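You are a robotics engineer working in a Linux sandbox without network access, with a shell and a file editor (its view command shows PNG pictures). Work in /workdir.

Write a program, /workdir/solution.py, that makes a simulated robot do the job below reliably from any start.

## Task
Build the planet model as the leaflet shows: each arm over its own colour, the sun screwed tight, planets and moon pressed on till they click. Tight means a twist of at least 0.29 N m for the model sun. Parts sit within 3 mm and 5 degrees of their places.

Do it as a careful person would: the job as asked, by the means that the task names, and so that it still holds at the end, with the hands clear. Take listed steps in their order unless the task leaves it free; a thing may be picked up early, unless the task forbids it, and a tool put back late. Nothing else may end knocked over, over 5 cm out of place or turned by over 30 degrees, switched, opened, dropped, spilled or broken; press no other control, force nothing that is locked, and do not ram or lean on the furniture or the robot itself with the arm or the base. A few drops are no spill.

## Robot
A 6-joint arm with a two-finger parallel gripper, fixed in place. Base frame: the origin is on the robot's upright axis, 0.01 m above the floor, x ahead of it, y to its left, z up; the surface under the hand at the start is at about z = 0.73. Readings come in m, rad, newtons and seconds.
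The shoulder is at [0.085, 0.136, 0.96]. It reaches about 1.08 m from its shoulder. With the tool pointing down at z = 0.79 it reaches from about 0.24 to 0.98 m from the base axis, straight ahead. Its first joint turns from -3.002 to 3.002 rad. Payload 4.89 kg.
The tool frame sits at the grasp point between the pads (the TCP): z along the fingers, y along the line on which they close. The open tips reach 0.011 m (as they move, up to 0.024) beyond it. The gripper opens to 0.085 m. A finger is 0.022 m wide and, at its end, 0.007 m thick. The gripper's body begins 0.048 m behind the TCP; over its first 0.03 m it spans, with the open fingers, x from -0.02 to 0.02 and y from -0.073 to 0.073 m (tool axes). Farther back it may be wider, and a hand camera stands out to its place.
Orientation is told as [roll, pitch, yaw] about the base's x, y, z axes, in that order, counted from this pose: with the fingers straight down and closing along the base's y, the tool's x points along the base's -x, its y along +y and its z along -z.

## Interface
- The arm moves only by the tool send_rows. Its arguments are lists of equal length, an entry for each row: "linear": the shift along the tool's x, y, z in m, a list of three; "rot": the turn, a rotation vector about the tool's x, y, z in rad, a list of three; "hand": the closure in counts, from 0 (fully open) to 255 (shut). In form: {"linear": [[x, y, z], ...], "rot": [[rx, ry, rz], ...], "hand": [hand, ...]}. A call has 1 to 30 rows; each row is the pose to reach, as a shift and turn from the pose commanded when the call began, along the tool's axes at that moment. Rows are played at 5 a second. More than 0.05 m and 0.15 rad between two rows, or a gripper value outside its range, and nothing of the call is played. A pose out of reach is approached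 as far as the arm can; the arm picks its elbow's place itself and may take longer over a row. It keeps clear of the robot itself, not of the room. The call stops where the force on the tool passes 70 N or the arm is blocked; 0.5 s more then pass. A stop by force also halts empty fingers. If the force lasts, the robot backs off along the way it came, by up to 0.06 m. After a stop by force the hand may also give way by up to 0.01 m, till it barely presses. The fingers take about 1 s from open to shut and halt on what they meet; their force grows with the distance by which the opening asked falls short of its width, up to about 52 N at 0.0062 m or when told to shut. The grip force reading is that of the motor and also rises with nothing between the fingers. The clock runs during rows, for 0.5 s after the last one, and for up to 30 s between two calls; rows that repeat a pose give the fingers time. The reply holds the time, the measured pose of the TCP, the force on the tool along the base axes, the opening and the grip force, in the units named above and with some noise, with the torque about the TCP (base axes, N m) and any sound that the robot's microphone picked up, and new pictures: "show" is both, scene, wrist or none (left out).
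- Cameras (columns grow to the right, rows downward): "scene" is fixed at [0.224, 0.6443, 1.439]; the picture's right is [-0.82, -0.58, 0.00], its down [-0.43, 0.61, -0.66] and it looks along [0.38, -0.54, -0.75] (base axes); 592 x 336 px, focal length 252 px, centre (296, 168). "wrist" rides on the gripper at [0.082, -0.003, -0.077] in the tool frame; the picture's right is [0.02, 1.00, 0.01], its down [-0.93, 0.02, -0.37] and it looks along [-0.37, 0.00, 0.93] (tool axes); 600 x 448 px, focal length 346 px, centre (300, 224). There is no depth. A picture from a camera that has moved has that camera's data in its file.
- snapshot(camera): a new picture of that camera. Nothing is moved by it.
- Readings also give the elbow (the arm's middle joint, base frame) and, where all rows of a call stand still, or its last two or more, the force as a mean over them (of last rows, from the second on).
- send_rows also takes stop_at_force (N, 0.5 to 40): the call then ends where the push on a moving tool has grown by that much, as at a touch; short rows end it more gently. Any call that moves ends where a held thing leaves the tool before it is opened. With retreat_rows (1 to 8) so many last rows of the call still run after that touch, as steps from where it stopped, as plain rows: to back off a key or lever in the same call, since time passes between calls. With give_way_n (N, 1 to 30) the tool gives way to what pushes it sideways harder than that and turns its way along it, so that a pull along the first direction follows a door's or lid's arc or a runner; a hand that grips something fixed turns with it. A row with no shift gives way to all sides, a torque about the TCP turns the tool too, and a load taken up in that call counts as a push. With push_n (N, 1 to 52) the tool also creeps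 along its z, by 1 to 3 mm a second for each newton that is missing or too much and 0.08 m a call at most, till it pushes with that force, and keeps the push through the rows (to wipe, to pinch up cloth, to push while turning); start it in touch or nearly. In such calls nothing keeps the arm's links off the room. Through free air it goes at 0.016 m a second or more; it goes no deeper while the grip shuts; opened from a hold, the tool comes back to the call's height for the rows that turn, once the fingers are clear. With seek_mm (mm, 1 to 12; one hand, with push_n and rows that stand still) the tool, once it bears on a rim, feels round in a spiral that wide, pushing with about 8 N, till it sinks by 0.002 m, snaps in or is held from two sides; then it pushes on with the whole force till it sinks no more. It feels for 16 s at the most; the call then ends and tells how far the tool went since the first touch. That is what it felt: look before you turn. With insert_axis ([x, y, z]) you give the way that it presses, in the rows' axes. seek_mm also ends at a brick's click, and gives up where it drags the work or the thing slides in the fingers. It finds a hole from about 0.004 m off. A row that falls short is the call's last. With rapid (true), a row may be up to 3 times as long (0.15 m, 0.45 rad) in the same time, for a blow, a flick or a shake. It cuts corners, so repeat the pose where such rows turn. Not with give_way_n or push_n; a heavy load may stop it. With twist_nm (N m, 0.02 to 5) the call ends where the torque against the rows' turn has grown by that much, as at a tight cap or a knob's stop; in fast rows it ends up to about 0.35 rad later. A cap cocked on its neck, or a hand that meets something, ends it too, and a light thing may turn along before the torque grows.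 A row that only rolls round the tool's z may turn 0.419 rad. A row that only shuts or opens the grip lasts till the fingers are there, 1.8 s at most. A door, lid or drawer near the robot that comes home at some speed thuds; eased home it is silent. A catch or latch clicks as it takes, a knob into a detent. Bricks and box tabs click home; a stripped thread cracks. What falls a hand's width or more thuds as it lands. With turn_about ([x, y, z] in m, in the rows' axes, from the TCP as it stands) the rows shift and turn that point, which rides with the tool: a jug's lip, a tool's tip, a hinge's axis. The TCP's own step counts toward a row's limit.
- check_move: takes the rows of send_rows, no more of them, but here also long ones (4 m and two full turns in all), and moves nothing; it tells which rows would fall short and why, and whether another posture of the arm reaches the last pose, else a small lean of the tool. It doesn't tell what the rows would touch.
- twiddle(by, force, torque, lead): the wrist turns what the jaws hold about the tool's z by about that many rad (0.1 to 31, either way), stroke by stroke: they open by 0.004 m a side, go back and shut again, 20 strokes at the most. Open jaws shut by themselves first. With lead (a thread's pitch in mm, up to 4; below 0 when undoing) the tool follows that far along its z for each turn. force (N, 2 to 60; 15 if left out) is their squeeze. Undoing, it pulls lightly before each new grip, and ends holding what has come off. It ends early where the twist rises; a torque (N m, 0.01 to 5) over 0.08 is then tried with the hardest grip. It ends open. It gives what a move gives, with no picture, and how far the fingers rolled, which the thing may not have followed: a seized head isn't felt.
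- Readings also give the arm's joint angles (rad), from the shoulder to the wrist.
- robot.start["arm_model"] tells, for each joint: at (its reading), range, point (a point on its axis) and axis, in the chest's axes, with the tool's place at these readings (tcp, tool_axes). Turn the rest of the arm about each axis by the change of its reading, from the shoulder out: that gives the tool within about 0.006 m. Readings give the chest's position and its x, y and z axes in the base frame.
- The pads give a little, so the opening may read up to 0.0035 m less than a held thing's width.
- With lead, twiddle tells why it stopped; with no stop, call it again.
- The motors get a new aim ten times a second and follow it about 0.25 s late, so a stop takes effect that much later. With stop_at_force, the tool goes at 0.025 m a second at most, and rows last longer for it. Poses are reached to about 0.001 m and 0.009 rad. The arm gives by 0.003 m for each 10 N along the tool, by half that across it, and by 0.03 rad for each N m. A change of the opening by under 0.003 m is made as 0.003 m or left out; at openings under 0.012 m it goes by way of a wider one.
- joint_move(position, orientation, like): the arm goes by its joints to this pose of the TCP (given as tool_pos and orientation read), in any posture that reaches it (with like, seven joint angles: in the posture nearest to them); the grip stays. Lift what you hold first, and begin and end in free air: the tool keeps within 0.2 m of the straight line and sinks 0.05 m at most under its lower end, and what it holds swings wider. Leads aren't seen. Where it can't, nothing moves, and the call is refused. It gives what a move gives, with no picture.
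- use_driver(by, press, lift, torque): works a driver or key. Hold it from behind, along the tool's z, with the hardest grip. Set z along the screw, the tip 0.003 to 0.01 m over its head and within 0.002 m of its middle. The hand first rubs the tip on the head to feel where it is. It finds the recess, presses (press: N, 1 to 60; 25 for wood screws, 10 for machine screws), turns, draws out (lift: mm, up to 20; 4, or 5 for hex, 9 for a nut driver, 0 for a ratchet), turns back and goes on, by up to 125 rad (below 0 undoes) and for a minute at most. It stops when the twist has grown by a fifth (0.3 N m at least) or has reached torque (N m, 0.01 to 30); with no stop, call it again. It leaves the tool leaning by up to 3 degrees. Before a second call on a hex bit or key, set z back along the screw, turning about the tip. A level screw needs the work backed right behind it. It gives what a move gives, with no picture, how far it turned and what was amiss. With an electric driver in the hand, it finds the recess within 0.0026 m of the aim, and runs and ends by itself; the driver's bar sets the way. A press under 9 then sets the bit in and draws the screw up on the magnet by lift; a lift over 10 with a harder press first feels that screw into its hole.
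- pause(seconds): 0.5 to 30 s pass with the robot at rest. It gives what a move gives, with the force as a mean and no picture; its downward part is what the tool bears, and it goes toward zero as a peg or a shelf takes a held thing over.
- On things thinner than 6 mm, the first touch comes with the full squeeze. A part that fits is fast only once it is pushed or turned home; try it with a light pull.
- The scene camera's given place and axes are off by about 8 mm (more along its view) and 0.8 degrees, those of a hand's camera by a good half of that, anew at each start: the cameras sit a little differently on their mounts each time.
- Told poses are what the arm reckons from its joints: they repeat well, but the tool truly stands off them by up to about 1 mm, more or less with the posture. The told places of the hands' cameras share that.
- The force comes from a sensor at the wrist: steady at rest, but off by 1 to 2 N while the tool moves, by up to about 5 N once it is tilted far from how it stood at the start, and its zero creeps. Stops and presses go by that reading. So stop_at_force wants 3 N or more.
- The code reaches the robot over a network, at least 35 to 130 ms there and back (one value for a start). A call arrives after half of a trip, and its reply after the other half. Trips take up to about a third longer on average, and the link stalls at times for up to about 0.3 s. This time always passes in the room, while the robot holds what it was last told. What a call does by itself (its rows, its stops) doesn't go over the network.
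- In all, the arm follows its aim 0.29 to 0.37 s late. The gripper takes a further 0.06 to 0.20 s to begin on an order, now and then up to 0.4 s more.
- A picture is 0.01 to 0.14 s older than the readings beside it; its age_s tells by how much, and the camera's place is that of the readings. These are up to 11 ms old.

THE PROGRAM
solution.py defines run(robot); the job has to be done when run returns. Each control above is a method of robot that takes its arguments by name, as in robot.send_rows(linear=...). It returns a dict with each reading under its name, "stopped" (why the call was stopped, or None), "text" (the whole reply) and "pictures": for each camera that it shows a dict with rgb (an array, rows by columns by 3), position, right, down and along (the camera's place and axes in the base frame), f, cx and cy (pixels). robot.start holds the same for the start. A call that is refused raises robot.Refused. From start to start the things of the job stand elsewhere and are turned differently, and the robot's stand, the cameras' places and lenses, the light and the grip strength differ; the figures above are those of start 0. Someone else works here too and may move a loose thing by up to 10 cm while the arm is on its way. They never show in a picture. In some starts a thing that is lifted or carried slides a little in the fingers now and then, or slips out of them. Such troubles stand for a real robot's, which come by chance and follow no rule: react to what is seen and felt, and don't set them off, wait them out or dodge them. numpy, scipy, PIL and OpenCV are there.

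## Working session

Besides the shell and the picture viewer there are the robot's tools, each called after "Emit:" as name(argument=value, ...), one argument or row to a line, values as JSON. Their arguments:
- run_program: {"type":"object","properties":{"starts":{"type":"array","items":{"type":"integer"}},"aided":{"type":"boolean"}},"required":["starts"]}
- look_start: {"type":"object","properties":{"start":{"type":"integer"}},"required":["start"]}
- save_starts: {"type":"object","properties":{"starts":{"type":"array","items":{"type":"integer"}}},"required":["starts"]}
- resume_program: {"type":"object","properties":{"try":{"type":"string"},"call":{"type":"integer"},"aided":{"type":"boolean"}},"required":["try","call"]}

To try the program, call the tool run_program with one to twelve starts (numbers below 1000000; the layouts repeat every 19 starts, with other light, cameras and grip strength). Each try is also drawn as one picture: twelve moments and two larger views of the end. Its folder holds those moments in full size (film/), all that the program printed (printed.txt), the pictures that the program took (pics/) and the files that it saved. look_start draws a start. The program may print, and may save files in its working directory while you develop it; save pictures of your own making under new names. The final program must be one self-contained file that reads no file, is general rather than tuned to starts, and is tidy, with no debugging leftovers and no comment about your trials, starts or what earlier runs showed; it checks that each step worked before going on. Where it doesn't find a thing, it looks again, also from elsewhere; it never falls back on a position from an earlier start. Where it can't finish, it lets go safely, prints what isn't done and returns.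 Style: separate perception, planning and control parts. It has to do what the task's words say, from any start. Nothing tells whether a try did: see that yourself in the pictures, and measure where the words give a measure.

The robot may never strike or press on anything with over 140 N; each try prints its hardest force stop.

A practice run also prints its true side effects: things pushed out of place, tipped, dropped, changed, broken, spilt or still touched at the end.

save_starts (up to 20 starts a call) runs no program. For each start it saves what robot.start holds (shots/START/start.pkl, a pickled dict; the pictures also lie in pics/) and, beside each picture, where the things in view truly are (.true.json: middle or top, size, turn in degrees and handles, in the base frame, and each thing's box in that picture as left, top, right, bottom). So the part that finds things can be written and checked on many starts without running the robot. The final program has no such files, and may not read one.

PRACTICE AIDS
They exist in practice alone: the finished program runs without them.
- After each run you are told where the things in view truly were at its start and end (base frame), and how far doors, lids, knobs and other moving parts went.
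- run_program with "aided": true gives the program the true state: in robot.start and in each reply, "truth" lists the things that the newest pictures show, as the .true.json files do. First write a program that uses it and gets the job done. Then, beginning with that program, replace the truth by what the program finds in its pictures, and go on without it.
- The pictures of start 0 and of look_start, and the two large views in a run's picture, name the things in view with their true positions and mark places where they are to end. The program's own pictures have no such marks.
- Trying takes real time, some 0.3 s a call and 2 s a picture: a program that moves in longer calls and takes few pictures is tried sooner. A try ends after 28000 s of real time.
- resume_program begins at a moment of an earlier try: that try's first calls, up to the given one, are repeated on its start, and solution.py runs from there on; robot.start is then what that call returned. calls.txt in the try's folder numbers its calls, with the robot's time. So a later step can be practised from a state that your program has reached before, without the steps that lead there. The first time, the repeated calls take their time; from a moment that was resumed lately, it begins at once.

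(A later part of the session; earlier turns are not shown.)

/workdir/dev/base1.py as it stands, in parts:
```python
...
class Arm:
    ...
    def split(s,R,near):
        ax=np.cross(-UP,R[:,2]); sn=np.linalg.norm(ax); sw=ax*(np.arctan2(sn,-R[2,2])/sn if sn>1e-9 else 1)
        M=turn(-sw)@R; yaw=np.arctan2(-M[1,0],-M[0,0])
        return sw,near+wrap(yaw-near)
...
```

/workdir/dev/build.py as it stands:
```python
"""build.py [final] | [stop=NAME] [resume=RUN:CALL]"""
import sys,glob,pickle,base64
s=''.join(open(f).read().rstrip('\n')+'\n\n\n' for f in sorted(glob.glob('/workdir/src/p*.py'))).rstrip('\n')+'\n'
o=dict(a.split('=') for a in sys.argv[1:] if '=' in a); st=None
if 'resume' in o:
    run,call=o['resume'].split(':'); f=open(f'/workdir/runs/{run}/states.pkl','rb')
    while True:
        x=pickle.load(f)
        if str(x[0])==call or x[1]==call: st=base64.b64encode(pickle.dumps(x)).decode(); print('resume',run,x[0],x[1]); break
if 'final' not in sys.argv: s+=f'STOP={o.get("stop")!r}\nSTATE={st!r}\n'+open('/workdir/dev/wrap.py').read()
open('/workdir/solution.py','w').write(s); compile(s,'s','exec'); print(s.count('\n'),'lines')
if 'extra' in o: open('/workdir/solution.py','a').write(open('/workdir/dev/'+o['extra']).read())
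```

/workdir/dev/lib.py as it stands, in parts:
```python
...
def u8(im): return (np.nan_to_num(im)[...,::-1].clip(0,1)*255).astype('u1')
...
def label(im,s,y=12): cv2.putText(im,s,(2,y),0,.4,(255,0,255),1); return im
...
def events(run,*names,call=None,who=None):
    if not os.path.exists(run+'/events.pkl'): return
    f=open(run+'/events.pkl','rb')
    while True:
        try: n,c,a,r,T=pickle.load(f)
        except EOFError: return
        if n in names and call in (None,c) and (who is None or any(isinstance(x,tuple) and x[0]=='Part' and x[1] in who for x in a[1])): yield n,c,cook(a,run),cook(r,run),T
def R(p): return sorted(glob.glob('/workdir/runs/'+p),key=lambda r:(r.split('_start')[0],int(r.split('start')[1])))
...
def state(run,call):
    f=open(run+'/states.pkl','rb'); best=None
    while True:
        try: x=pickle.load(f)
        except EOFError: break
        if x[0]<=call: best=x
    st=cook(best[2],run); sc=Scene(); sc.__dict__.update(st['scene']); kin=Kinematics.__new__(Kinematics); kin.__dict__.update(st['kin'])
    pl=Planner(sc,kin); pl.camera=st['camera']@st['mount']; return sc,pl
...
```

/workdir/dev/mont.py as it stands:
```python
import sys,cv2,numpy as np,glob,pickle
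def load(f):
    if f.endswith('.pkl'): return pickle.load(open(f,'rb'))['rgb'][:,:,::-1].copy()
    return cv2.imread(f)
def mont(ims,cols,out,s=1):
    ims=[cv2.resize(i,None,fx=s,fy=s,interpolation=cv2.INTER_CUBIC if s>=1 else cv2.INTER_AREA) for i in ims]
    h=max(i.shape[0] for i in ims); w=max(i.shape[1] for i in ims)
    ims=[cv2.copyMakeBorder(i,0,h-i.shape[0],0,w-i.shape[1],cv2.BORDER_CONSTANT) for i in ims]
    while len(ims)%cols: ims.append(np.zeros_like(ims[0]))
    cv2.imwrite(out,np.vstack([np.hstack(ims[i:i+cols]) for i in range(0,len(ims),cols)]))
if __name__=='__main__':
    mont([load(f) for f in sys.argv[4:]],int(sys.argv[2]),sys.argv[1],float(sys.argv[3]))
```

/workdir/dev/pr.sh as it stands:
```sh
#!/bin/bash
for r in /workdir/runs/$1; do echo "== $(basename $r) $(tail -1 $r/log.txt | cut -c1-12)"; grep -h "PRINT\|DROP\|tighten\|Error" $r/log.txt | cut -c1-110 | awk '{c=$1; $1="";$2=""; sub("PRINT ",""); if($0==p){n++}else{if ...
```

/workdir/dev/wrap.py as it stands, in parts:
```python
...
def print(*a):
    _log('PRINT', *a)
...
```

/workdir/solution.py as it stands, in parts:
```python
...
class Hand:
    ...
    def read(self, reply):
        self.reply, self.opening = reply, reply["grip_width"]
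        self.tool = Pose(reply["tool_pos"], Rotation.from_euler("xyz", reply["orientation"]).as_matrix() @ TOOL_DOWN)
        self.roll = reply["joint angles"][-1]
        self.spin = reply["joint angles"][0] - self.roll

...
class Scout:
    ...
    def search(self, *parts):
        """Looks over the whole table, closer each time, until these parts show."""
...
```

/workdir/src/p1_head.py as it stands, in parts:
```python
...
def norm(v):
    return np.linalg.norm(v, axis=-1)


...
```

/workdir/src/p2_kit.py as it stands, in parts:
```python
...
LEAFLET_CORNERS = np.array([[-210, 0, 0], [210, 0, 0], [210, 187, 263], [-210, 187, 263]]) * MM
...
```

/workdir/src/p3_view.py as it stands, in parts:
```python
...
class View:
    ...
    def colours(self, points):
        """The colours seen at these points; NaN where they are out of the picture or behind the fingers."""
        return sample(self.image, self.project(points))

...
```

Emit:
run_program(
  starts=[89,90,101,102,103,104,105,106,107,108,109,110],
)

```text
start 89: the program ran to its end; ended at 1314 s after 610 calls; force stops 0; side effects: none; picture: runs/038_start89/film.png
truly, at the start (base frame, m): planet stand middle [0.661, 0.143, 0.82], turned 85.0 degrees; planet arm middle [0.835, 0.379, 0.761], turned 72.0 degrees; planet arm middle [0.964, 0.381, 0.761], turned 82.0 degrees; planet arm middle [0.901, 0.382, 0.761], turned 74.0 degrees; planet arm middle [0.8, 0.399, 0.761], turned -102.0 degrees; planet arm middle [0.747, 0.401, 0.761], turned 92.0 degrees; planet arm middle [0.802, -0.033, 0.761], turned -3.0 degrees; planet arm middle [0.661, 0.408, 0.761], turned -104.0 degrees; planet arm middle [0.614, -0.028, 0.761], turned 62.0 degrees; brass sleeve middle [0.681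, 0.289, 0.756], turned -43.0 degrees; planet neptune middle [0.605, -0.234, 0.76], turned -126.0 degrees; planet uranus middle [0.824, -0.28, 0.76], turned -103.0 degrees; planet saturn middle [0.844, -0.348, 0.754], turned 163.0 degrees; planet jupiter middle [0.604, -0.124, 0.766], turned 150.0 degrees; planet earth middle [0.92, 0.071, 0.758], turned -73.0 degrees; model sun middle [0.718, -0.348, 0.761], turned -2.0 degrees
truly, at the end (base frame, m): planet stand middle [0.668, 0.142, 0.82], turned 83.0 degrees; planet arm middle [0.601, 0.089, 0.785], turned -141.0 degrees; planet arm middle [0.621, 0.201, 0.797], turned 128.0 degrees; planet arm middle [0.733, 0.135, 0.808], turned -6.0 degrees; planet arm middle [0.614, 0.148, 0.819], turned 174.0 degrees; planet arm middle [0.663, 0.099, 0.831], turned -96.0 degrees; planet arm middle [0.683, 0.175, 0.842], turned 83.0 degrees; planet arm middle [0.684, 0.121, 0.853], turned -52.0 degrees; planet arm middle [0.683, 0.153, 0.865], turned 38.0 degrees; brass sleeve middle [0.668, 0.142, 0.871], turned -7.0 degrees; planet neptune middle [0.527, 0.03, 0.805], turned -118.0 degrees; planet uranus middle [0.568, 0.268, 0.817], turned -110.0 degrees; planet saturn middle [0.807, 0.126, 0.831], turned 161.0 degrees; planet jupiter middle [0.551, 0.155, 0.845], turned 144.0 degrees; planet mars middle [0.657, 0.046, 0.847], turned 66.0 degrees; planet earth middle [0.677, 0.221, 0.86], turned -65.0 degrees

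start 90: the program ran to its end; ended at 1630 s after 763 calls; force stops 0; side effects: none; picture: runs/038_start90/film.png
truly, at the start (base frame, m): planet stand middle [0.444, -0.417, 0.825], turned -164.0 degrees; planet arm middle [0.878, -0.422, 0.764], turned -136.0 degrees; planet arm middle [0.883, -0.339, 0.764], turned 31.0 degrees; planet arm middle [0.83, -0.314, 0.764], turned -155.0 degrees; planet arm middle [0.82, -0.245, 0.764], turned 35.0 degrees; planet arm middle [0.75, -0.21, 0.764], turned 58.0 degrees; planet arm middle [0.338, -0.553, 0.764], turned -135.0 degrees; planet arm middle [0.708, -0.165, 0.764], turned -112.0 degrees; planet arm middle [0.301, -0.494, 0.764], turned -119.0 degrees; brass sleeve middle [0.587, -0.307, 0.759], turned 55.0 degrees; planet neptune middle [0.396, -0.752, 0.763], turned -137.0 degrees; planet uranus middle [0.299, -0.873, 0.753], turned 7.0 degrees; planet saturn middle [0.212, -0.741, 0.756], turned 79.0 degrees; planet jupiter middle [0.367, -0.632, 0.769], turned 2.0 degrees; planet mars middle [0.322, -0.774, 0.76], turned 84.0 degrees; planet earth middle [0.729, -0.627, 0.752], turned -90.0 degrees
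truly, at the end (base frame, m): planet stand middle [0.444, -0.415, 0.825], turned -173.0 degrees; planet arm middle [0.512, -0.469, 0.789], turned -38.0 degrees; planet arm middle [0.396, -0.476, 0.801], turned -128.0 degrees; planet arm middle [0.435, -0.349, 0.813], turned 97.0 degrees; planet arm middle [0.45, -0.471, 0.824], turned -83.0 degrees; planet arm middle [0.488, -0.41, 0.836], turned 7.0 degrees; planet arm middle [0.407, -0.408, 0.848], turned -173.0 degrees; planet arm middle [0.46, -0.394, 0.859], turned 52.0 degrees; planet arm middle [0.428, -0.403, 0.871], turned 142.0 degrees; planet neptune middle [0.589, -0.529, 0.81], turned -130.0 degrees; planet uranus middle [0.342, -0.546, 0.822], turned 51.0 degrees; planet saturn middle [0.426, -0.273, 0.836], turned 80.0 degrees; planet jupiter middle [0.458, -0.535, 0.851], turned 10.0 degrees; planet mars middle [0.542, -0.403, 0.853], turned 106.0 degrees; planet earth middle [0.363, -0.426, 0.867], turned -103.0 degrees; planet venus middle [0.483, -0.365, 0.878], turned 65.0 degrees

start 101: the program ran to its end; ended at 1238 s after 583 calls; force stops 0; side effects: none; picture: runs/038_start101/film.png
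truly, at the start (base frame, m): planet stand middle [0.452, 0.582, 0.816], turned 35.0 degrees; planet arm middle [0.354, 0.845, 0.754], turned -49.0 degrees; planet arm middle [0.32, 0.818, 0.754], turned 125.0 degrees; planet arm middle [0.296, 0.763, 0.754], turned 128.0 degrees; planet arm middle [0.224, 0.75, 0.754], turned -44.0 degrees; planet arm middle [0.207, 0.68, 0.754], turned 102.0 degrees; planet arm middle [0.585, 0.294, 0.754], turned -104.0 degrees; planet arm middle [0.16, 0.627, 0.754], turned 136.0 degrees; planet arm middle [0.344, 0.462, 0.754], turned -158.0 degrees; planet neptune middle [0.9, 0.204, 0.743], turned -102.0 degrees; planet uranus middle [0.754, 0.26, 0.754], turned 7.0 degrees; planet saturn middle [0.83, 0.345, 0.764], turned 70.0 degrees; planet jupiter middle [0.413, 0.417, 0.759], turned -15.0 degrees; planet mars middle [0.595, 0.203, 0.749], turned -24.0 degrees; planet venus middle [0.799, 0.41, 0.751], turned 55.0 degrees; planet mercury middle [0.737, 0.3, 0.749], turned 129.0 degrees
truly, at the end (base frame, m): planet stand middle [0.452, 0.581, 0.816], turned 34.0 degrees; planet arm middle [0.365, 0.6, 0.78], turned 168.0 degrees; planet arm middle [0.467, 0.658, 0.792], turned 79.0 degrees; planet arm middle [0.49, 0.525, 0.803], turned -56.0 degrees; planet arm middle [0.421, 0.628, 0.815], turned 124.0 degrees; planet arm middle [0.415, 0.556, 0.827], turned -146.0 degrees; planet arm middle [0.489, 0.592, 0.839], turned 34.0 degrees; planet arm middle [0.446, 0.554, 0.85], turned -101.0 degrees; planet arm middle [0.471, 0.577, 0.862], turned -11.0 degrees; brass sleeve middle [0.452, 0.581, 0.869], turned -148.0 degrees; planet saturn middle [0.533, 0.46, 0.827], turned 74.0 degrees; planet jupiter middle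 [0.384, 0.683, 0.842], turned -11.0 degrees; planet mars middle [0.369, 0.526, 0.844], turned 40.0 degrees; planet earth middle [0.521, 0.627, 0.858], turned 94.0 degrees; planet venus middle [0.439, 0.518, 0.869], turned 74.0 degrees; planet mercury middle [0.5, 0.571, 0.879], turned -137.0 degrees
truly, parts that move: parcel carton front bottom flap turns from 90 (shut) to 0 (open) degrees: 0 at the start, 0 to 0 on the way, 0 at the end

start 102: the program ran to its end; ended at 1762 s after 845 calls; force stops 0; side effects: none; picture: runs/038_start102/film.png
truly, at the start (base frame, m): planet stand middle [0.605, 0.225, 0.821], turned 126.0 degrees; planet arm middle [0.873, 0.541, 0.761], turned -111.0 degrees; planet arm middle [0.758, 0.517, 0.764], turned -81.0 degrees; planet arm middle [0.709, 0.476, 0.764], turned -81.0 degrees; planet arm middle [0.653, 0.509, 0.764], turned -83.0 degrees; planet arm middle [0.605, 0.51, 0.764], turned 95.0 degrees; planet arm middle [0.623, -0.06, 0.764], turned -57.0 degrees; planet arm middle [0.548, 0.554, 0.764], turned 28.0 degrees; planet arm middle [0.553, 0.005, 0.764], turned 89.0 degrees; brass sleeve middle [0.538, 0.38, 0.759], turned 62.0 degrees; planet neptune middle [0.822, -0.115, 0.762], turned 173.0 degrees; planet uranus middle [0.714, -0.241, 0.755], turned 12.0 degrees; planet saturn middle [0.839, -0.217, 0.757], turned -47.0 degrees; planet jupiter middle [0.595, 0.054, 0.768], turned -126.0 degrees; planet mars middle [0.622, -0.239, 0.751], turned -46.0 degrees; planet earth middle [0.809, 0.272, 0.761], turned -133.0 degrees
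truly, at the end (base frame, m): planet stand middle [0.605, 0.227, 0.821], turned 125.0 degrees; planet arm middle [0.591, 0.145, 0.788], turned -100.0 degrees; planet arm middle [0.533, 0.24, 0.799], turned 170.0 degrees; planet arm middle [0.658, 0.264, 0.81], turned 35.0 degrees; planet arm middle [0.562, 0.197, 0.821], turned -145.0 degrees; planet arm middle [0.63, 0.192, 0.832], turned -55.0 degrees; planet arm middle [0.595, 0.261, 0.843], turned 125.0 degrees; planet arm middle [0.631, 0.222, 0.854], turned -10.0 degrees; planet neptune middle [0.576, 0.054, 0.807], turned 152.0 degrees; planet uranus middle [0.451, 0.254, 0.819], turned 17.0 degrees; planet saturn middle [0.717, 0.306, 0.832], turned -41.0 degrees; planet jupiter middle [0.512, 0.161, 0.846], turned -31.0 degrees; planet mars middle [0.66, 0.15, 0.848], turned -40.0 degrees; planet venus middle [0.666, 0.216, 0.872], turned -18.0 degrees; model sun middle [0.605, 0.227, 0.901], turned -83.0 degrees; planet kit board middle [0.698, 0.201, 0.752], turned -89.0 degrees

start 103: the program ran to its end; ended at 1396 s after 642 calls; force stops 0; side effects: none; picture: runs/038_start103/film.png
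truly, at the start (base frame, m): planet stand middle [0.633, 0.087, 0.831], turned 98.0 degrees; planet arm middle [0.801, 0.338, 0.771], turned 89.0 degrees; planet arm middle [0.705, 0.41, 0.771], turned 88.0 degrees; planet arm middle [0.758, 0.427, 0.771], turned -105.0 degrees; planet arm middle [0.666, 0.422, 0.771], turned 79.0 degrees; planet arm middle [0.589, 0.39, 0.771], turned 79.0 degrees; planet arm middle [0.56, -0.137, 0.771], turned 109.0 degrees; planet arm middle [0.547, 0.448, 0.771], turned 110.0 degrees; planet arm middle [0.631, -0.092, 0.771], turned -158.0 degrees; brass sleeve middle [0.523, 0.221, 0.766], turned 126.0 degrees; planet neptune middle [0.8, -0.179, 0.77], turned -37.0 degrees; planet uranus middle [0.498, -0.186, 0.771], turned 132.0 degrees; planet saturn middle [0.766, -0.289, 0.772], turned 5.0 degrees; planet jupiter middle [0.579, -0.052, 0.776], turned 177.0 degrees; planet earth middle [0.835, -0.114, 0.76], turned 101.0 degrees; planet venus middle [0.698, -0.277, 0.768], turned -66.0 degrees
truly, at the end (base frame, m): planet stand middle [0.634, 0.085, 0.831], turned 100.0 degrees; planet arm middle [0.585, 0.014, 0.796], turned -125.0 degrees; planet arm middle [0.571, 0.129, 0.808], turned 145.0 degrees; planet arm middle [0.699, 0.097, 0.819], turned 10.0 degrees; planet arm middle [0.58, 0.075, 0.831], turned -170.0 degrees; planet arm middle [0.642, 0.042, 0.842], turned -80.0 degrees; planet arm middle [0.639, 0.122, 0.854], turned 100.0 degrees; planet arm middle [0.656, 0.069, 0.865], turned -35.0 degrees; planet arm middle [0.645, 0.101, 0.877], turned 55.0 degrees; brass sleeve middle [0.634, 0.085, 0.883], turned 101.0 degrees; planet neptune middle [0.53, -0.065, 0.816], turned -42.0 degrees; planet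 uranus middle [0.5, 0.178, 0.828], turned 143.0 degrees; planet saturn middle [0.773, 0.11, 0.842], turned 15.0 degrees; planet jupiter middle [0.517, 0.064, 0.857], turned 173.0 degrees; planet mars middle [0.651, -0.011, 0.859], turned 146.0 degrees; planet earth middle [0.619, 0.164, 0.872], turned 81.0 degrees

start 104: the program ran to its end; ended at 1585 s after 690 calls; force stops 0; side effects: none; picture: runs/038_start104/film.png
truly, at the start (base frame, m): planet stand middle [0.669, 0.156, 0.815], turned -118.0 degrees; planet arm middle [0.863, 0.484, 0.756], turned 102.0 degrees; planet arm middle [0.773, 0.497, 0.756], turned 79.0 degrees; planet arm middle [0.824, 0.501, 0.756], turned 94.0 degrees; planet arm middle [0.71, 0.495, 0.756], turned 100.0 degrees; planet arm middle [0.588, 0.592, 0.756], turned -141.0 degrees; planet arm middle [0.661, -0.035, 0.756], turned -66.0 degrees; planet arm middle [0.63, 0.482, 0.756], turned -3.0 degrees; planet arm middle [0.601, -0.062, 0.756], turned 126.0 degrees; brass sleeve middle [0.688, 0.343, 0.75], turned -71.0 degrees; planet neptune middle [0.814, -0.115, 0.753], turned -66.0 degrees; planet uranus middle [0.653, -0.222, 0.755], turned -28.0 degrees; planet saturn middle [0.839, -0.242, 0.747], turned -166.0 degrees; planet jupiter middle [0.738, 0.008, 0.76], turned -148.0 degrees; planet venus middle [0.716, -0.246, 0.744], turned 39.0 degrees; model sun middle [0.653, -0.149, 0.764], turned -121.0 degrees
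truly, at the end (base frame, m): planet stand middle [0.669, 0.153, 0.815], turned -123.0 degrees; planet arm middle [0.753, 0.171, 0.78], turned 12.0 degrees; planet arm middle [0.685, 0.079, 0.792], turned -78.0 degrees; planet arm middle [0.613, 0.189, 0.803], turned 147.0 degrees; planet arm middle [0.714, 0.124, 0.815], turned -33.0 degrees; planet arm middle [0.692, 0.19, 0.826], turned 57.0 degrees; planet arm middle [0.639, 0.13, 0.838], turned -123.0 degrees; planet arm middle [0.663, 0.179, 0.849], turned 102.0 degrees; planet arm middle [0.65, 0.149, 0.86], turned -168.0 degrees; brass sleeve middle [0.668, 0.153, 0.867], turned -33.0 degrees; planet uranus middle [0.703, -0.005, 0.812], turned -31.0 degrees; planet saturn middle [0.55, 0.23, 0.826], turned -169.0 degrees; planet jupiter middle [0.768, 0.089, 0.841], turned -60.0 degrees; planet mars middle [0.721, 0.235, 0.843], turned -54.0 degrees; planet earth middle [0.624, 0.086, 0.856], turned 12.0 degrees; planet venus middle [0.655, 0.215, 0.867], turned 36.0 degrees

start 105: the program ran to its end; ended at 1256 s after 593 calls; force stops 0; side effects: none; picture: runs/038_start105/film.png
truly, at the start (base frame, m): planet stand middle [0.593, 0.198, 0.811], turned 141.0 degrees; planet arm middle [0.871, 0.519, 0.753], turned 63.0 degrees; planet arm middle [0.73, 0.441, 0.753], turned 87.0 degrees; planet arm middle [0.789, 0.426, 0.753], turned 106.0 degrees; planet arm middle [0.637, 0.528, 0.753], turned -174.0 degrees; planet arm middle [0.639, 0.444, 0.753], turned 166.0 degrees; planet arm middle [0.677, 0.007, 0.753], turned 14.0 degrees; planet arm middle [0.552, 0.456, 0.753], turned 41.0 degrees; planet arm middle [0.552, -0.08, 0.753], turned -9.0 degrees; brass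 sleeve middle [0.51, 0.349, 0.739], turned 171.0 degrees; planet neptune middle [0.744, -0.271, 0.752], turned -94.0 degrees; planet uranus middle [0.786, -0.27, 0.752], turned -79.0 degrees; planet saturn middle [0.66, -0.31, 0.745], turned -71.0 degrees; planet jupiter middle [0.557, 0.007, 0.757], turned -120.0 degrees; planet mars middle [0.602, -0.225, 0.748], turned -94.0 degrees; planet earth middle [0.755, 0.116, 0.75], turned 81.0 degrees
truly, at the end (base frame, m): planet stand middle [0.594, 0.197, 0.811], turned 139.0 degrees; planet arm middle [0.599, 0.113, 0.777], turned -86.0 degrees; planet arm middle [0.519, 0.193, 0.788], turned -177.0 degrees; planet arm middle [0.637, 0.246, 0.799], turned 49.0 degrees; planet arm middle [0.559, 0.157, 0.811], turned -131.0 degrees; planet arm middle [0.626, 0.169, 0.822], turned -42.0 degrees; planet arm middle [0.575, 0.229, 0.833], turned 138.0 degrees; planet arm middle [0.62, 0.199, 0.844], turned 4.0 degrees; planet arm middle [0.593, 0.216, 0.855], turned 93.0 degrees; planet neptune middle [0.605, 0.02, 0.797], turned -90.0 degrees; planet uranus middle [0.435, 0.188, 0.808], turned -75.0 degrees; planet saturn middle [0.686, 0.301, 0.822], turned -70.0 degrees; planet jupiter middle [0.517, 0.111, 0.836], turned -87.0 degrees; planet mars middle [0.665, 0.134, 0.838], turned -90.0 degrees; planet earth middle [0.535, 0.249, 0.851], turned -5.0 degrees; model sun middle [0.594, 0.197, 0.891], turned 173.0 degrees

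start 106: the program ran to its end; ended at 1477 s after 669 calls; force stops 0; side effects: none; picture: runs/038_start106/film.png
truly, at the start (base frame, m): planet stand middle [0.667, 0.239, 0.815], turned -42.0 degrees; planet arm middle [0.826, 0.572, 0.755], turned -72.0 degrees; planet arm middle [0.698, 0.529, 0.755], turned 86.0 degrees; planet arm middle [0.756, 0.541, 0.755], turned 87.0 degrees; planet arm middle [0.646, 0.522, 0.755], turned 93.0 degrees; planet arm middle [0.576, 0.521, 0.755], turned -93.0 degrees; planet arm middle [0.611, -0.026, 0.755], turned -144.0 degrees; planet arm middle [0.466, 0.538, 0.746], turned 88.0 degrees; planet arm middle [0.549, 0.032, 0.755], turned 106.0 degrees; brass sleeve middle [0.515, 0.362, 0.749], turned 163.0 degrees; planet neptune middle [0.768, -0.127, 0.754], turned 5.0 degrees; planet uranus middle [0.738, -0.178, 0.754], turned -50.0 degrees; planet saturn middle [0.591, -0.117, 0.757], turned 111.0 degrees; planet jupiter middle [0.641, 0.082, 0.759], turned -2.0 degrees; planet venus middle [0.785, -0.242, 0.743], turned 61.0 degrees; model sun middle [0.623, -0.18, 0.763], turned 71.0 degrees
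truly, at the end (base frame, m): planet stand middle [0.667, 0.24, 0.815], turned -42.0 degrees; planet arm middle [0.663, 0.327, 0.78], turned 93.0 degrees; planet arm middle [0.745, 0.243, 0.791], turned 3.0 degrees; planet arm middle [0.622, 0.19, 0.803], turned -132.0 degrees; planet arm middle [0.704, 0.28, 0.815], turned 48.0 degrees; planet arm middle [0.634, 0.269, 0.826], turned 138.0 degrees; planet arm middle [0.686, 0.207, 0.838], turned -42.0 degrees; planet arm middle [0.64, 0.239, 0.849], turned -177.0 degrees; planet arm middle [0.668, 0.22, 0.861], turned -88.0 degrees; brass sleeve middle [0.667, 0.24, 0.867], turned 136.0 degrees; planet saturn middle [0.571, 0.133, 0.826], turned 114.0 degrees; planet mars middle [0.594, 0.306, 0.843], turned -105.0 degrees; planet earth middle [0.728, 0.185, 0.857], turned 55.0 degrees; planet venus middle [0.603, 0.237, 0.868], turned 93.0 degrees; planet mercury middle [0.669, 0.191, 0.877], turned 48.0 degrees; model moon middle [0.705, 0.16, 0.853], turned -32.0 degrees

start 107: the program ran to its end; ended at 1279 s after 575 calls; force stops 0; side effects: none; picture: runs/038_start107/film.png
truly, at the start (base frame, m): planet stand middle [0.744, 0.237, 0.829], turned -84.0 degrees; planet arm middle [0.777, 0.546, 0.769], turned 94.0 degrees; planet arm middle [0.899, 0.54, 0.769], turned -88.0 degrees; planet arm middle [0.838, 0.534, 0.769], turned 98.0 degrees; planet arm middle [0.725, 0.563, 0.769], turned 87.0 degrees; planet arm middle [0.642, 0.62, 0.769], turned -3.0 degrees; planet arm middle [0.578, 0.157, 0.769], turned 120.0 degrees; planet arm middle [0.651, 0.525, 0.769], turned -59.0 degrees; planet arm middle [0.693, 0.098, 0.769], turned -115.0 degrees; brass sleeve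 middle [0.721, 0.428, 0.764], turned 45.0 degrees; planet neptune middle [0.859, -0.079, 0.768], turned 160.0 degrees; planet uranus middle [0.64, -0.166, 0.768], turned -14.0 degrees; planet saturn middle [0.768, -0.163, 0.771], turned -129.0 degrees; planet jupiter middle [0.608, 0.309, 0.774], turned -155.0 degrees; planet mars middle [0.673, -0.117, 0.764], turned 146.0 degrees; planet earth middle [0.905, -0.15, 0.758], turned 180.0 degrees
truly, at the end (base frame, m): planet stand middle [0.745, 0.238, 0.829], turned -85.0 degrees; planet arm middle [0.801, 0.304, 0.794], turned 50.0 degrees; planet arm middle [0.803, 0.188, 0.805], turned -40.0 degrees; planet arm middle [0.679, 0.232, 0.817], turned -175.0 degrees; planet arm middle [0.799, 0.242, 0.828], turned 5.0 degrees; planet arm middle [0.741, 0.282, 0.84], turned 95.0 degrees; planet arm middle [0.736, 0.202, 0.851], turned -85.0 degrees; planet arm middle [0.724, 0.255, 0.863], turned 140.0 degrees; planet arm middle [0.732, 0.223, 0.874], turned -131.0 degrees; brass sleeve middle [0.745, 0.238, 0.88], turned 5.0 degrees; planet neptune middle [0.862, 0.377, 0.814], turned 165.0 degrees; planet uranus middle [0.869, 0.133, 0.826], turned -8.0 degrees; planet saturn middle [0.603, 0.226, 0.84], turned -124.0 degrees; planet jupiter middle [0.863, 0.248, 0.854], turned -151.0 degrees; planet mars middle [0.737, 0.335, 0.856], turned 150.0 degrees; planet earth middle [0.752, 0.158, 0.87], turned 170.0 degrees

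start 108: the program ran to its end; ended at 1348 s after 622 calls; force stops 0; side effects: none; picture: runs/038_start108/film.png
truly, at the start (base frame, m): planet stand middle [0.661, 0.143, 0.82], turned 85.0 degrees; planet arm middle [0.835, 0.379, 0.761], turned 72.0 degrees; planet arm middle [0.964, 0.381, 0.761], turned 82.0 degrees; planet arm middle [0.901, 0.382, 0.761], turned 74.0 degrees; planet arm middle [0.8, 0.399, 0.761], turned -102.0 degrees; planet arm middle [0.747, 0.401, 0.761], turned 92.0 degrees; planet arm middle [0.802, -0.033, 0.761], turned -3.0 degrees; planet arm middle [0.661, 0.408, 0.761], turned -104.0 degrees; planet arm middle [0.614, -0.028, 0.761], turned 62.0 degrees; brass sleeve middle [0.681, 0.289, 0.756], turned -43.0 degrees; planet neptune middle [0.605, -0.234, 0.76], turned -126.0 degrees; planet uranus middle [0.824, -0.28, 0.76], turned -103.0 degrees; planet saturn middle [0.844, -0.348, 0.754], turned 163.0 degrees; planet jupiter middle [0.604, -0.124, 0.766], turned 150.0 degrees; planet mars middle [0.777, -0.356, 0.748], turned 73.0 degrees; planet venus middle [0.791, -0.225, 0.758], turned -166.0 degrees
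truly, at the end (base frame, m): planet stand middle [0.663, 0.143, 0.82], turned 85.0 degrees; planet arm middle [0.598, 0.089, 0.785], turned -140.0 degrees; planet arm middle [0.615, 0.201, 0.797], turned 130.0 degrees; planet arm middle [0.728, 0.137, 0.808], turned -5.0 degrees; planet arm middle [0.609, 0.148, 0.819], turned 175.0 degrees; planet arm middle [0.659, 0.1, 0.831], turned -95.0 degrees; planet arm middle [0.678, 0.176, 0.842], turned 84.0 degrees; planet arm middle [0.68, 0.122, 0.853], turned -50.0 degrees; planet arm middle [0.678, 0.155, 0.865], turned 39.0 degrees; brass sleeve middle [0.663, 0.143, 0.871], turned -6.0 degrees; planet neptune middle [0.525, 0.028, 0.805], turned -131.0 degrees; planet uranus middle [0.56, 0.267, 0.817], turned -108.0 degrees; planet saturn middle [0.802, 0.129, 0.831], turned 157.0 degrees; planet jupiter middle [0.546, 0.154, 0.845], turned 145.0 degrees; planet mars middle [0.654, 0.047, 0.847], turned 67.0 degrees; planet earth middle [0.671, 0.222, 0.86], turned -63.0 degrees

start 109: the program ran to its end; ended at 1466 s after 698 calls; force stops 0; side effects: none; picture: runs/038_start109/film.png
truly, at the start (base frame, m): planet stand middle [0.444, -0.417, 0.825], turned -164.0 degrees; planet arm middle [0.878, -0.422, 0.764], turned -136.0 degrees; planet arm middle [0.883, -0.339, 0.764], turned 31.0 degrees; planet arm middle [0.83, -0.314, 0.764], turned -155.0 degrees; planet arm middle [0.82, -0.245, 0.764], turned 35.0 degrees; planet arm middle [0.75, -0.21, 0.764], turned 58.0 degrees; planet arm middle [0.338, -0.553, 0.764], turned -135.0 degrees; planet arm middle [0.708, -0.165, 0.764], turned -112.0 degrees; planet arm middle [0.301, -0.494, 0.764], turned -119.0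 degrees; brass sleeve middle [0.587, -0.307, 0.759], turned 55.0 degrees; planet neptune middle [0.396, -0.752, 0.763], turned -137.0 degrees; planet uranus middle [0.315, -0.912, 0.754], turned 79.0 degrees; planet saturn middle [0.217, -0.743, 0.758], turned 67.0 degrees; planet jupiter middle [0.367, -0.632, 0.769], turned 2.0 degrees; planet mars middle [0.322, -0.774, 0.76], turned 84.0 degrees; planet earth middle [0.712, -0.593, 0.752], turned 147.0 degrees
truly, at the end (base frame, m): planet stand middle [0.444, -0.417, 0.825], turned -164.0 degrees; planet arm middle [0.52, -0.46, 0.789], turned -29.0 degrees; planet arm middle [0.406, -0.485, 0.801], turned -119.0 degrees; planet arm middle [0.426, -0.352, 0.813], turned 106.0 degrees; planet arm middle [0.459, -0.47, 0.824], turned -74.0 degrees; planet arm middle [0.487, -0.405, 0.836], turned 16.0 degrees; planet arm middle [0.406, -0.415, 0.848], turned -165.0 degrees; planet arm middle [0.457, -0.393, 0.859], turned 60.0 degrees; planet arm middle [0.427, -0.407, 0.871], turned 150.0 degrees; brass sleeve middle [0.444, -0.417, 0.877], turned 14.0 degrees; planet neptune middle [0.605, -0.507, 0.81], turned -136.0 degrees; planet uranus middle [0.363, -0.561, 0.822], turned 93.0 degrees; planet saturn middle [0.405, -0.278, 0.836], turned 63.0 degrees; planet jupiter middle [0.476, -0.533, 0.851], turned 3.0 degrees; planet mars middle [0.539, -0.39, 0.853], turned 84.0 degrees; planet earth middle [0.365, -0.438, 0.867], turned -120.0 degrees

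start 110: the program ran to its end; ended at 1538 s after 741 calls; force stops 0; side effects: none; picture: runs/038_start110/film.png
truly, at the start (base frame, m): planet stand middle [0.614, 0.224, 0.817], turned 45.0 degrees; planet arm middle [0.823, 0.534, 0.757], turned -88.0 degrees; planet arm middle [0.728, 0.526, 0.757], turned 89.0 degrees; planet arm middle [0.778, 0.544, 0.757], turned 82.0 degrees; planet arm middle [0.671, 0.556, 0.757], turned -100.0 degrees; planet arm middle [0.556, 0.515, 0.757], turned 27.0 degrees; planet arm middle [0.607, -0.012, 0.757], turned 6.0 degrees; planet arm middle [0.546, 0.607, 0.757], turned 1.0 degrees; planet arm middle [0.494, -0.006, 0.749], turned 116.0 degrees; brass sleeve middle [0.568, 0.446, 0.752], turned -149.0 degrees; planet neptune middle [0.698, -0.272, 0.746], turned -8.0 degrees; planet uranus middle [0.792, -0.137, 0.757], turned -95.0 degrees; planet saturn middle [0.748, -0.071, 0.767], turned 84.0 degrees; planet jupiter middle [0.709, 0.032, 0.762], turned -153.0 degrees; planet mars middle [0.818, -0.024, 0.752], turned 105.0 degrees; planet earth middle [0.898, -0.167, 0.746], turned -1.0 degrees
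truly, at the end (base frame, m): planet stand middle [0.614, 0.225, 0.817], turned 39.0 degrees; planet arm middle [0.529, 0.233, 0.782], turned 174.0 degrees; planet arm middle [0.622, 0.301, 0.793], turned 84.0 degrees; planet arm middle [0.656, 0.174, 0.805], turned -51.0 degrees; planet arm middle [0.58, 0.267, 0.816], turned 129.0 degrees; planet arm middle [0.58, 0.197, 0.828], turned -141.0 degrees; planet arm middle [0.648, 0.238, 0.839], turned 39.0 degrees; planet arm middle [0.611, 0.198, 0.851], turned -96.0 degrees; planet arm middle [0.633, 0.223, 0.862], turned -6.0 degrees; brass sleeve middle [0.614, 0.225, 0.868], turned -141.0 degrees; planet neptune middle [0.434, 0.243, 0.802], turned -3.0 degrees; planet uranus middle [0.63, 0.386, 0.814], turned -100.0 degrees; planet saturn middle [0.703, 0.115, 0.828], turned 78.0 degrees; planet jupiter middle [0.539, 0.317, 0.842], turned -159.0 degrees; planet mars middle [0.539, 0.163, 0.844], turned 83.0 degrees; planet earth middle [0.676, 0.275, 0.858], turned -76.0 degrees
```

```bash
cd /workdir && dev/pr.sh '038*'; grep -il "warning" runs/038*/printed.txt; cat runs/038_start101/printed.txt | tail -5
```

```text
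== 038_start101  583 1238.0 
322 tighten () -> 0.4; 583 The model is built, with the sun tightened to 0.40 N m.
== 038_start102  845 1761.9 
135 teal arm: it doesn't go down the post; 208 orange arm: it slipped out of the fingers; 505 tighten () -> 0.45; 686 Mercury: it doesn't click; 845 The model is built, with the sun tightened to 0.45 N m.
== 038_start103  642 1395.9 
344 tighten () -> 0.39; 642 The model is built, with the sun tightened to 0.39 N m.
== 038_start104  690 1585.4 
354 tighten () -> 0.44; 690 The model is built, with the sun tightened to 0.44 N m.
== 038_start105  593 1256.3 
338 tighten () -> 0.39; 593 The model is built, with the sun tightened to 0.39 N m.
== 038_start106  669 1476.6 
71 blue arm: it slipped out of the fingers; 407 tighten () -> 0.43; 528 moon: it has been moved; 669 The model is built, with the sun tightened to 0.43 N m.
== 038_start107  575 1278.7 
336 tighten () -> 0.41; 575 The model is built, with the sun tightened to 0.41 N m.
== 038_start108  622 1348.1 
384 tighten () -> 0.46; 622 The model is built, with the sun tightened to 0.46 N m.
== 038_start109  698 1465.9 
370 tighten () -> 0.39; 698 The model is built, with the sun tightened to 0.39 N m.
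== 038_start110  741 1537.5 
340 tighten () -> 0.35; 527 Mercury: it doesn't click; 741 The model is built, with the sun tightened to 0.35 N m.
== 038_start89  610 1313.6 
375 tighten () -> 0.41; 610 The model is built, with the sun tightened to 0.41 N m.
== 038_start90  763 1630.0 
421 tighten () -> 0.39; 763 The model is built, with the sun tightened to 0.39 N m.
```

```bash
cd /workdir && ls runs/038_start102/film; ls dev; python - <<'E'
import cv2,glob
print([ (f.split('/')[-1],cv2.imread(f).shape) for f in sorted(glob.glob('runs/038_start102/film/*.png'))][-4:])
E
```

```text
00_0s.png
01_46s.png
02_79s.png
03_180s.png
04_282s.png
05_406s.png
06_638s.png
07_828s.png
08_1028s.png
09_1264s.png
10_1476s.png
11_1762s.png
audit.py
base0.py
base1.py
brd.py
build.py
c1.py
e1.py
e10.py
e11.py
e12.py
e13.py
e14.py
e2.py
e3.py
e4.py
e5.py
e6.py
e7.py
e8.py
e9.py
ed.py
feat.py
hl.sh
lg.sh
lib.py
mkset.py
mont.py
pr.sh
prep.py
slips.py
st.py
sunlog.py
t_b.py
t_board2.py
t_brd.py
t_bv.py
t_c53.py
t_c69.py
t_c72.py
t_c75.py
t_c89.py
t_c90.py
t_cal.py
t_cal2.py
t_col.py
t_dep.py
t_det.py
t_dim.py
t_edge.py
t_fb.py
t_flip.py
t_fp.py
t_h.py
t_held.py
t_held2.py
t_leaf.py
t_loc.py
t_mm.py
t_moon.py
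t_moon2.py
t_neck.py
t_off.py
t_off2.py
t_or.py
t_ori.py
t_ori2.py
t_peg.py
t_peg2.py
t_pin.py
t_pin2.py
t_plan.py
t_rb.py
t_rb2.py
t_reg.py
t_roll.py
t_sat.py
t_show.py
t_sm.py
t_sm2.py
t_ss.py
t_st.py
t_stand.py
t_sun.py
t_surv.py
t_top.py
t_top2.py
t_tum.py
train.py
vis0.py
wrap.py
x_balls.py
x_drop.py
x_flip.py
[('08_1028s.png', (400, 640, 3)), ('09_1264s.png', (400, 640, 3)), ('10_1476s.png', (400, 640, 3)), ('11_1762s.png', (400, 640, 3))]
```

View /workdir/runs/038_start102/film.png

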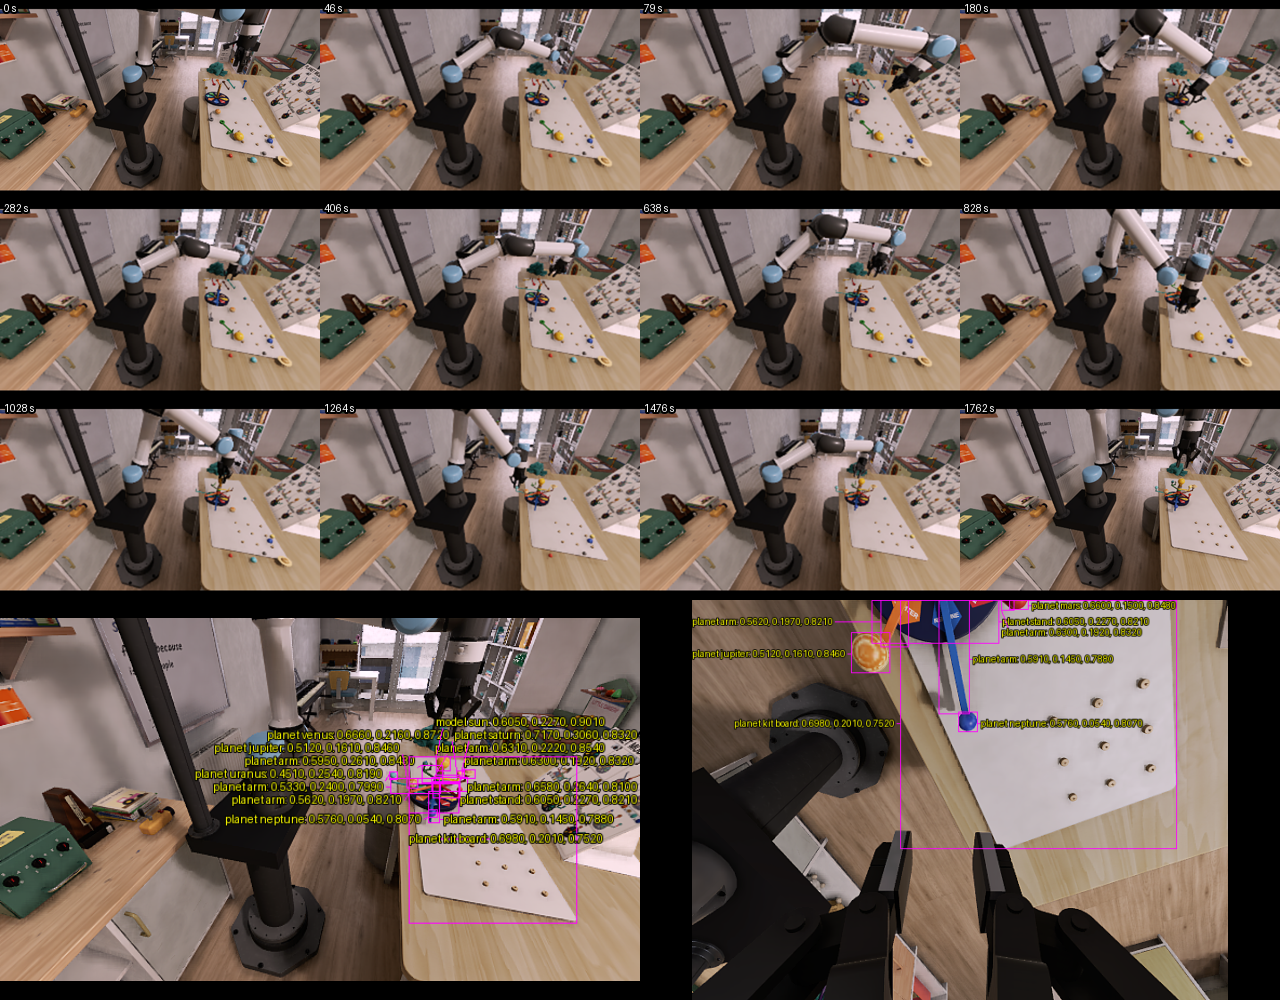

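```bash
cd /workdir && python dev/build.py final && python - <<'E'
import ast,re,collections
src=open('solution.py').read(); t=ast.parse(src)
print(len(src.splitlines()),'lines; long:',[i for i,l in enumerate(src.splitlines(),1) if len(l)>120])
used=collections.Counter([n.id for n in ast.walk(t) if isinstance(n,ast.Name) and isinstance(n.ctx,ast.Load)]+[n.attr for n in ast.walk(t) if isinstance(n,ast.Attribute) and isinstance(n.ctx,ast.Load)])
defs=[]
for n in ast.walk(t):
    if isinstance(n,(ast.FunctionDef,ast.ClassDef)): defs.append(n.name)
    if isinstance(n,(ast.Import,ast.ImportFrom)): defs+= [(a.asname or a.name) for a in n.names]
    if isinstance(n,ast.Name) and isinstance(n.ctx,ast.Store): defs.append(n.id)
    if isinstance(n,ast.Attribute) and isinstance(n.ctx,ast.Store): defs.append(n.attr)
print('unused:',sorted({d for d in defs if not used[d] and not d.startswith('_')}))
top=[n.name for n in t.body if isinstance(n,(ast.FunctionDef,ast.ClassDef))]
print('dups:',[k for k,v in collections.Counter(top).items() if v>1])
print([l for l in src.splitlines() if re.search(r'truth|open\(|pickle|imwrite|debug|trial|TODO|aided',l)])
E
sed -n 1,60p solution.py; cat dev/audit.py | head -40
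```

```text
2099 lines
2099 lines; long: []
unused: ['run']
dups: []
['            trial = pose.nudged(y)', '            return np.concatenate([match(trial) for match in matches])']
"""Builds the planet model: arms and sleeve on the post, sun screwed tight, planets and moon pressed on."""
from collections import namedtuple
from copy import copy
from heapq import heapify, heappop, heappush, nlargest
from itertools import islice, product, takewhile

import cv2
import numpy as np
from scipy.ndimage import maximum_filter
from scipy.optimize import linear_sum_assignment
from scipy.spatial.transform import Rotation

# ======================================================================================================================
# Geometry helpers
# ======================================================================================================================

MM = 0.001
UP = np.array([0.0, 0.0, 1.0])
TOOL_DOWN = np.diag([-1.0, 1.0, -1.0])


def norm(v):
    return np.linalg.norm(v, axis=-1)


def unit(v):
    v = np.asarray(v, float)
    return v / np.maximum(norm(v), 1e-12)[..., None]


def wrap(angle):
    return (angle + np.pi) % (2 * np.pi) - np.pi


def heading(angle):
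    return np.stack([np.cos(angle), np.sin(angle), np.zeros_like(angle, float)], -1)


def bearing(v):
    return np.arctan2(v[..., 1], v[..., 0])


def turn(vector):
    return cv2.Rodrigues(np.asarray(vector, float))[0]


def turn_vector(matrix):
    return Rotation.from_matrix(matrix).as_rotvec()


def swing(a, b):
    """The shortest turn vector that takes direction a to direction b."""
    axis = np.cross(a, b)
    return unit(axis) * np.arctan2(norm(axis), a @ b)


def tool_axes(yaw, pitch=0.0):
    """The tool's axes with the camera looking along the heading yaw; a negative pitch points the fingers that way."""
    return turn(UP * yaw) @ turn([0, pitch, 0]) @ TOOL_DOWN

from lib import *
for run in R(sys.argv[1]):
    for n,c,a,r,T in events(run,'audit'):
        sc=Scene(); sc.stand,sc.sectors,built=a; s=sc.stand.scale
        t=[t for (n,z),(c,t) in T.items() if 'stand' in n][0]
        dy=(t['yaw']-np.degrees(sc.stand.yaw)+22.5)%45-22.5
        sc.stand=Pose([*t['centre'][:2],t['foot_top_z'][0]],sc.stand.R,s)
        P=true_poses([t for c,t in T.values()],s); out=[]; worst=0
        for k in PARTS:
            if k not in P: out.append(k.name+' unseen'); continue
            S=sc.seat(k); d=(P[k].p-S.p)*1000+(UP*4 if k.name=='Saturn' else 0); y=np.degrees(wrap(P[k].yaw-S.yaw))*isinstance(k,Arm); tl=P[k].t['tilt']
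            worst=max(worst,norm(d))
            if norm(d)>2.5 or abs(y)>2.5 or tl>2: out.append('%s %s y%.0f t%d'%(k.name,d.round(1),y,tl))
        print(run[14:],len(built),'stand dy %.1f worst %.1f'%(dy,worst),*out,sep=' | ')
```

```bash
cd /workdir && sed -n 1,38p src/p2_kit.py; sed -n 184,199p src/p2_kit.py; grep -n "#" solution.py | grep -v "====" | cut -c1-150
```

```text
# ======================================================================================================================
# The kit: nominal shapes, scaled to what the camera measures, and colours as shares of the board's white
# ======================================================================================================================

BOARD_HALF, BOARD_THICKNESS = np.array([427.8, 169.8]) * MM, 9.0 * MM
BOARD_CORNERS = np.array([[1, 1, 0], [-1, 1, 0], [-1, -1, 0], [1, -1, 0]]) * [*BOARD_HALF, 0]
PEGS, PEG_RADIUS = np.array(list(product((219, 292, 365), (-10, 58, 126), [7.4]))) * MM, 6.7 * MM
LEAFLET_CORNERS = np.array([[-210, 0, 0], [210, 0, 0], [210, 187, 263], [-210, 187, 263]]) * MM
STAND_RADIUS, STAND_TOP = 89.5 * MM, 19.6 * MM
COLLAR_TOP, POST_TOP = 25.4 * MM, 149.8 * MM
KITE = np.array([[19.9, 0, 19.6], [66.6, -19.45, 19.6], [84.3, 0, 19.6], [66.6, 19.45, 19.6]]) * MM
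SECTORS = [turn(UP * k * np.pi / 4) for k in range(8)]
KITE_EDGES = np.vstack([polygon(KITE @ sector.T, 6) for sector in SECTORS])
HUB_HEIGHT, HOLE_HALF = 11.65 * MM, 5.85 * MM
BAR_HALF, BAR_HEIGHT = 4.8 * MM, 3.8 * MM
RISER_RADIUS, RISER_TOP, PIN_RADIUS, PIN_TOP = 3.7 * MM, 21.4 * MM, 1.8 * MM, 28.2 * MM
RING_RESTS = [(17.5 * MM, 0.75), (11.5 * MM, 2.7)]  # the height and tilt of Saturn's ring when it lies on its rim


def flanks(foot, radius, height, eye, count):
    """The two sides of an upright cylinder."""
    side = unit(np.cross(UP, eye - foot)) * radius
    return np.vstack([line(foot + s, foot + s + UP * height, count) for s in (side, -side)])


def bar_outline(a, b, eye):
    """The two outermost of a flat bar's four long edges."""
    side = unit(np.cross(UP, b - a)) * BAR_HALF
    offsets = sorted((s + UP * z for s in (side, -side) for z in (0, BAR_HEIGHT)), key=np.cross(b - a, eye - a).dot)
    return np.vstack([line(a + s, b + s, int(3 + norm(b - a) / 0.012)) for s in offsets[::3]])


def pin_outline(foot, eye):
    return np.vstack([flanks(foot + UP * BAR_HEIGHT, RISER_RADIUS, RISER_TOP - BAR_HEIGHT, eye, 5),
                      circle(foot + UP * RISER_TOP, RISER_RADIUS, 8),
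                      flanks(foot + UP * RISER_TOP, PIN_RADIUS, PIN_TOP - RISER_TOP, eye, 2)])


SUN = Ball("sun", (1.01, 0.85, 0.24), 23.2, 21.7, neck_radius=11.6, hole_radius=3.65)
# Each planet with the number of its arm and of its pin on that arm.
PLANETS = {Ball("Jupiter", (0.92, 0.64, 0.39), 18.1, 19.7, banded=True): (3, 0),
           RingedBall(Ball("Saturn", (0.8, 0.6, 0.38), 15.0, 17.0), (0.92, 0.84, 0.62), 25.2, 21.0): (2, 0),
           Ball("Uranus", (0.50, 0.84, 0.85), 12.95, 14.1): (1, 0),
           Ball("Neptune", (0.26, 0.41, 0.80), 12.2, 14.0): (0, 0),
           Ball("moon", (0.89, 0.89, 0.88), 7.7, 8.1): (5, 1),
           Ball("Mercury", (0.58, 0.57, 0.56), 8.6, 9.5): (7, 0),
           Ball("Venus", (0.95, 0.89, 0.50), 10.6, 11.5): (6, 0),
           Ball("Earth", (0.24, 0.49, 0.53), 10.7, 12.5): (5, 0),
           Ball("Mars", (0.80, 0.30, 0.22), 8.95, 10.1): (4, 0)}
PARTS = [*ARMS, SLEEVE, SUN, *PLANETS]
STAND_BODY = np.vstack([beads(circle(UP * STAND_TOP / 2, r * MM, r // 2)[:, :3], STAND_TOP / 2) for r in (20, 50, 80)]
                       + [beads(np.linspace(UP * COLLAR_TOP, UP * (POST_TOP - 6 * MM), 16), 6 * MM)])


14:# Geometry helpers
126:# The kit: nominal shapes, scaled to what the camera measures, and colours as shares of the board's white
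141:RING_RESTS = [(17.5 * MM, 0.75), (11.5 * MM, 2.7)]  # the height and tilt of Saturn's ring when it lies on its rim
184:# Where a part can be held: a point, the width there, how far the finger tips go past it, the tool's axes and most lean.
297:# The leaflet's order: the arms from the bottom up, the sleeve, the sun, the large planets, then the small ones.
306:SQUARE_ARM = ARMS[2]  # its hole lies square to its bar, so its field faces a side of the post
309:# Each planet with the number of its arm and of its pin on that arm.
325:# Perception
557:    if type(part) is Ball:  # seen at a slant, a ball covers a longer patch of the grid
762:    if is_pale(part):  # in any one view its shadow stands out more than the part itself
1025:# Planning
1034:PAD_OFFSETS = np.array([0, -5.5, 5.5, -7.5, 7.5]) * MM  # a part's place across the pads; the outermost only to move it
1038:# The part's pose in the tool frame, the fingers' gap on it and before, and the side from which the hand comes.
1040:# Poses at which a part may be let go, each with a cost; what stands round them; whether they are on the model.
1235:        self.camera = HERE  # the wrist camera's pose in the tool frame
1236:        self.vacated = {part: [] for part in PARTS}  # the poses from which each part had to be moved
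1237:        self.blocked = []  # tool poses on the way to which the fingers met something
1469:# Control
1473:# Views of the stand: the camera's distance, the hand's yaw from the stand's bearing, its pitch and a step to the side.
1476:# Close views of each kind of part: their number, distance and slant.
1583:        self.upset = set()  # parts that were handled and not stood upright afterwards
1809:# The job
1828:        self.planned = self.origin = None  # of the part in the hand: the grasp as planned, and where it lay
```

```bash
cd /workdir; sed -i 's/trial = pose.nudged(y)/moved = pose.nudged(y)/; s/match(trial) for/match(moved) for/' src/p3_view.py && python dev/build.py final
cd dev && cat > t_lf.py <<'E'
from lib import *
ims=[]
for run in R('038*'):
    n,c,a,r,T=next(events(run,'locate'))
    sc,pl=state(run,c+8); L=sc.leaflet
    if L is None: print(run,'no leaflet'); continue
    A,B,C,D=LEAFLET_CORNERS
    g=L(np.linspace(D,C,600)[None]+np.linspace(0,A-D,460)[:,None])
    v=max(a[1],key=lambda v:np.isfinite(v.colours(g[::20,::20])[...,0]).mean()**3/norm(v.camera.p-g[230,300]))
    ims.append(label(u8(v.colours(g)),run[-8:]))
mont(ims[:6],3,'/workdir/tmp/m.png')
E
python t_lf.py
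```

```text
2099 linesTraceback (most recent call last):
  File "/workdir/dev/t_lf.py", line 5, in <module>
    sc,pl=state(run,c+8); L=sc.leaflet
          ~~~~~^^^^^^^^^
  File "/workdir/dev/lib.py", line 108, in state
    st=cook(best[2],run); sc=Scene(); sc.__dict__.update(st['scene']); kin=Kinematics.__new__(Kinematics); kin.__dict__.update(st['kin'])
            ~~~~^^^
TypeError: 'NoneType' object is not subscriptable
```

View /workdir/tmp/m.png

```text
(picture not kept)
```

```bash
cd /workdir/dev && sed -i 's/state(run,c+8)/state(run,c+200)/' t_lf.py && python t_lf.py && cp ../tmp/m.png ../tmp/leaflets.png
```

```text
(no output)
```

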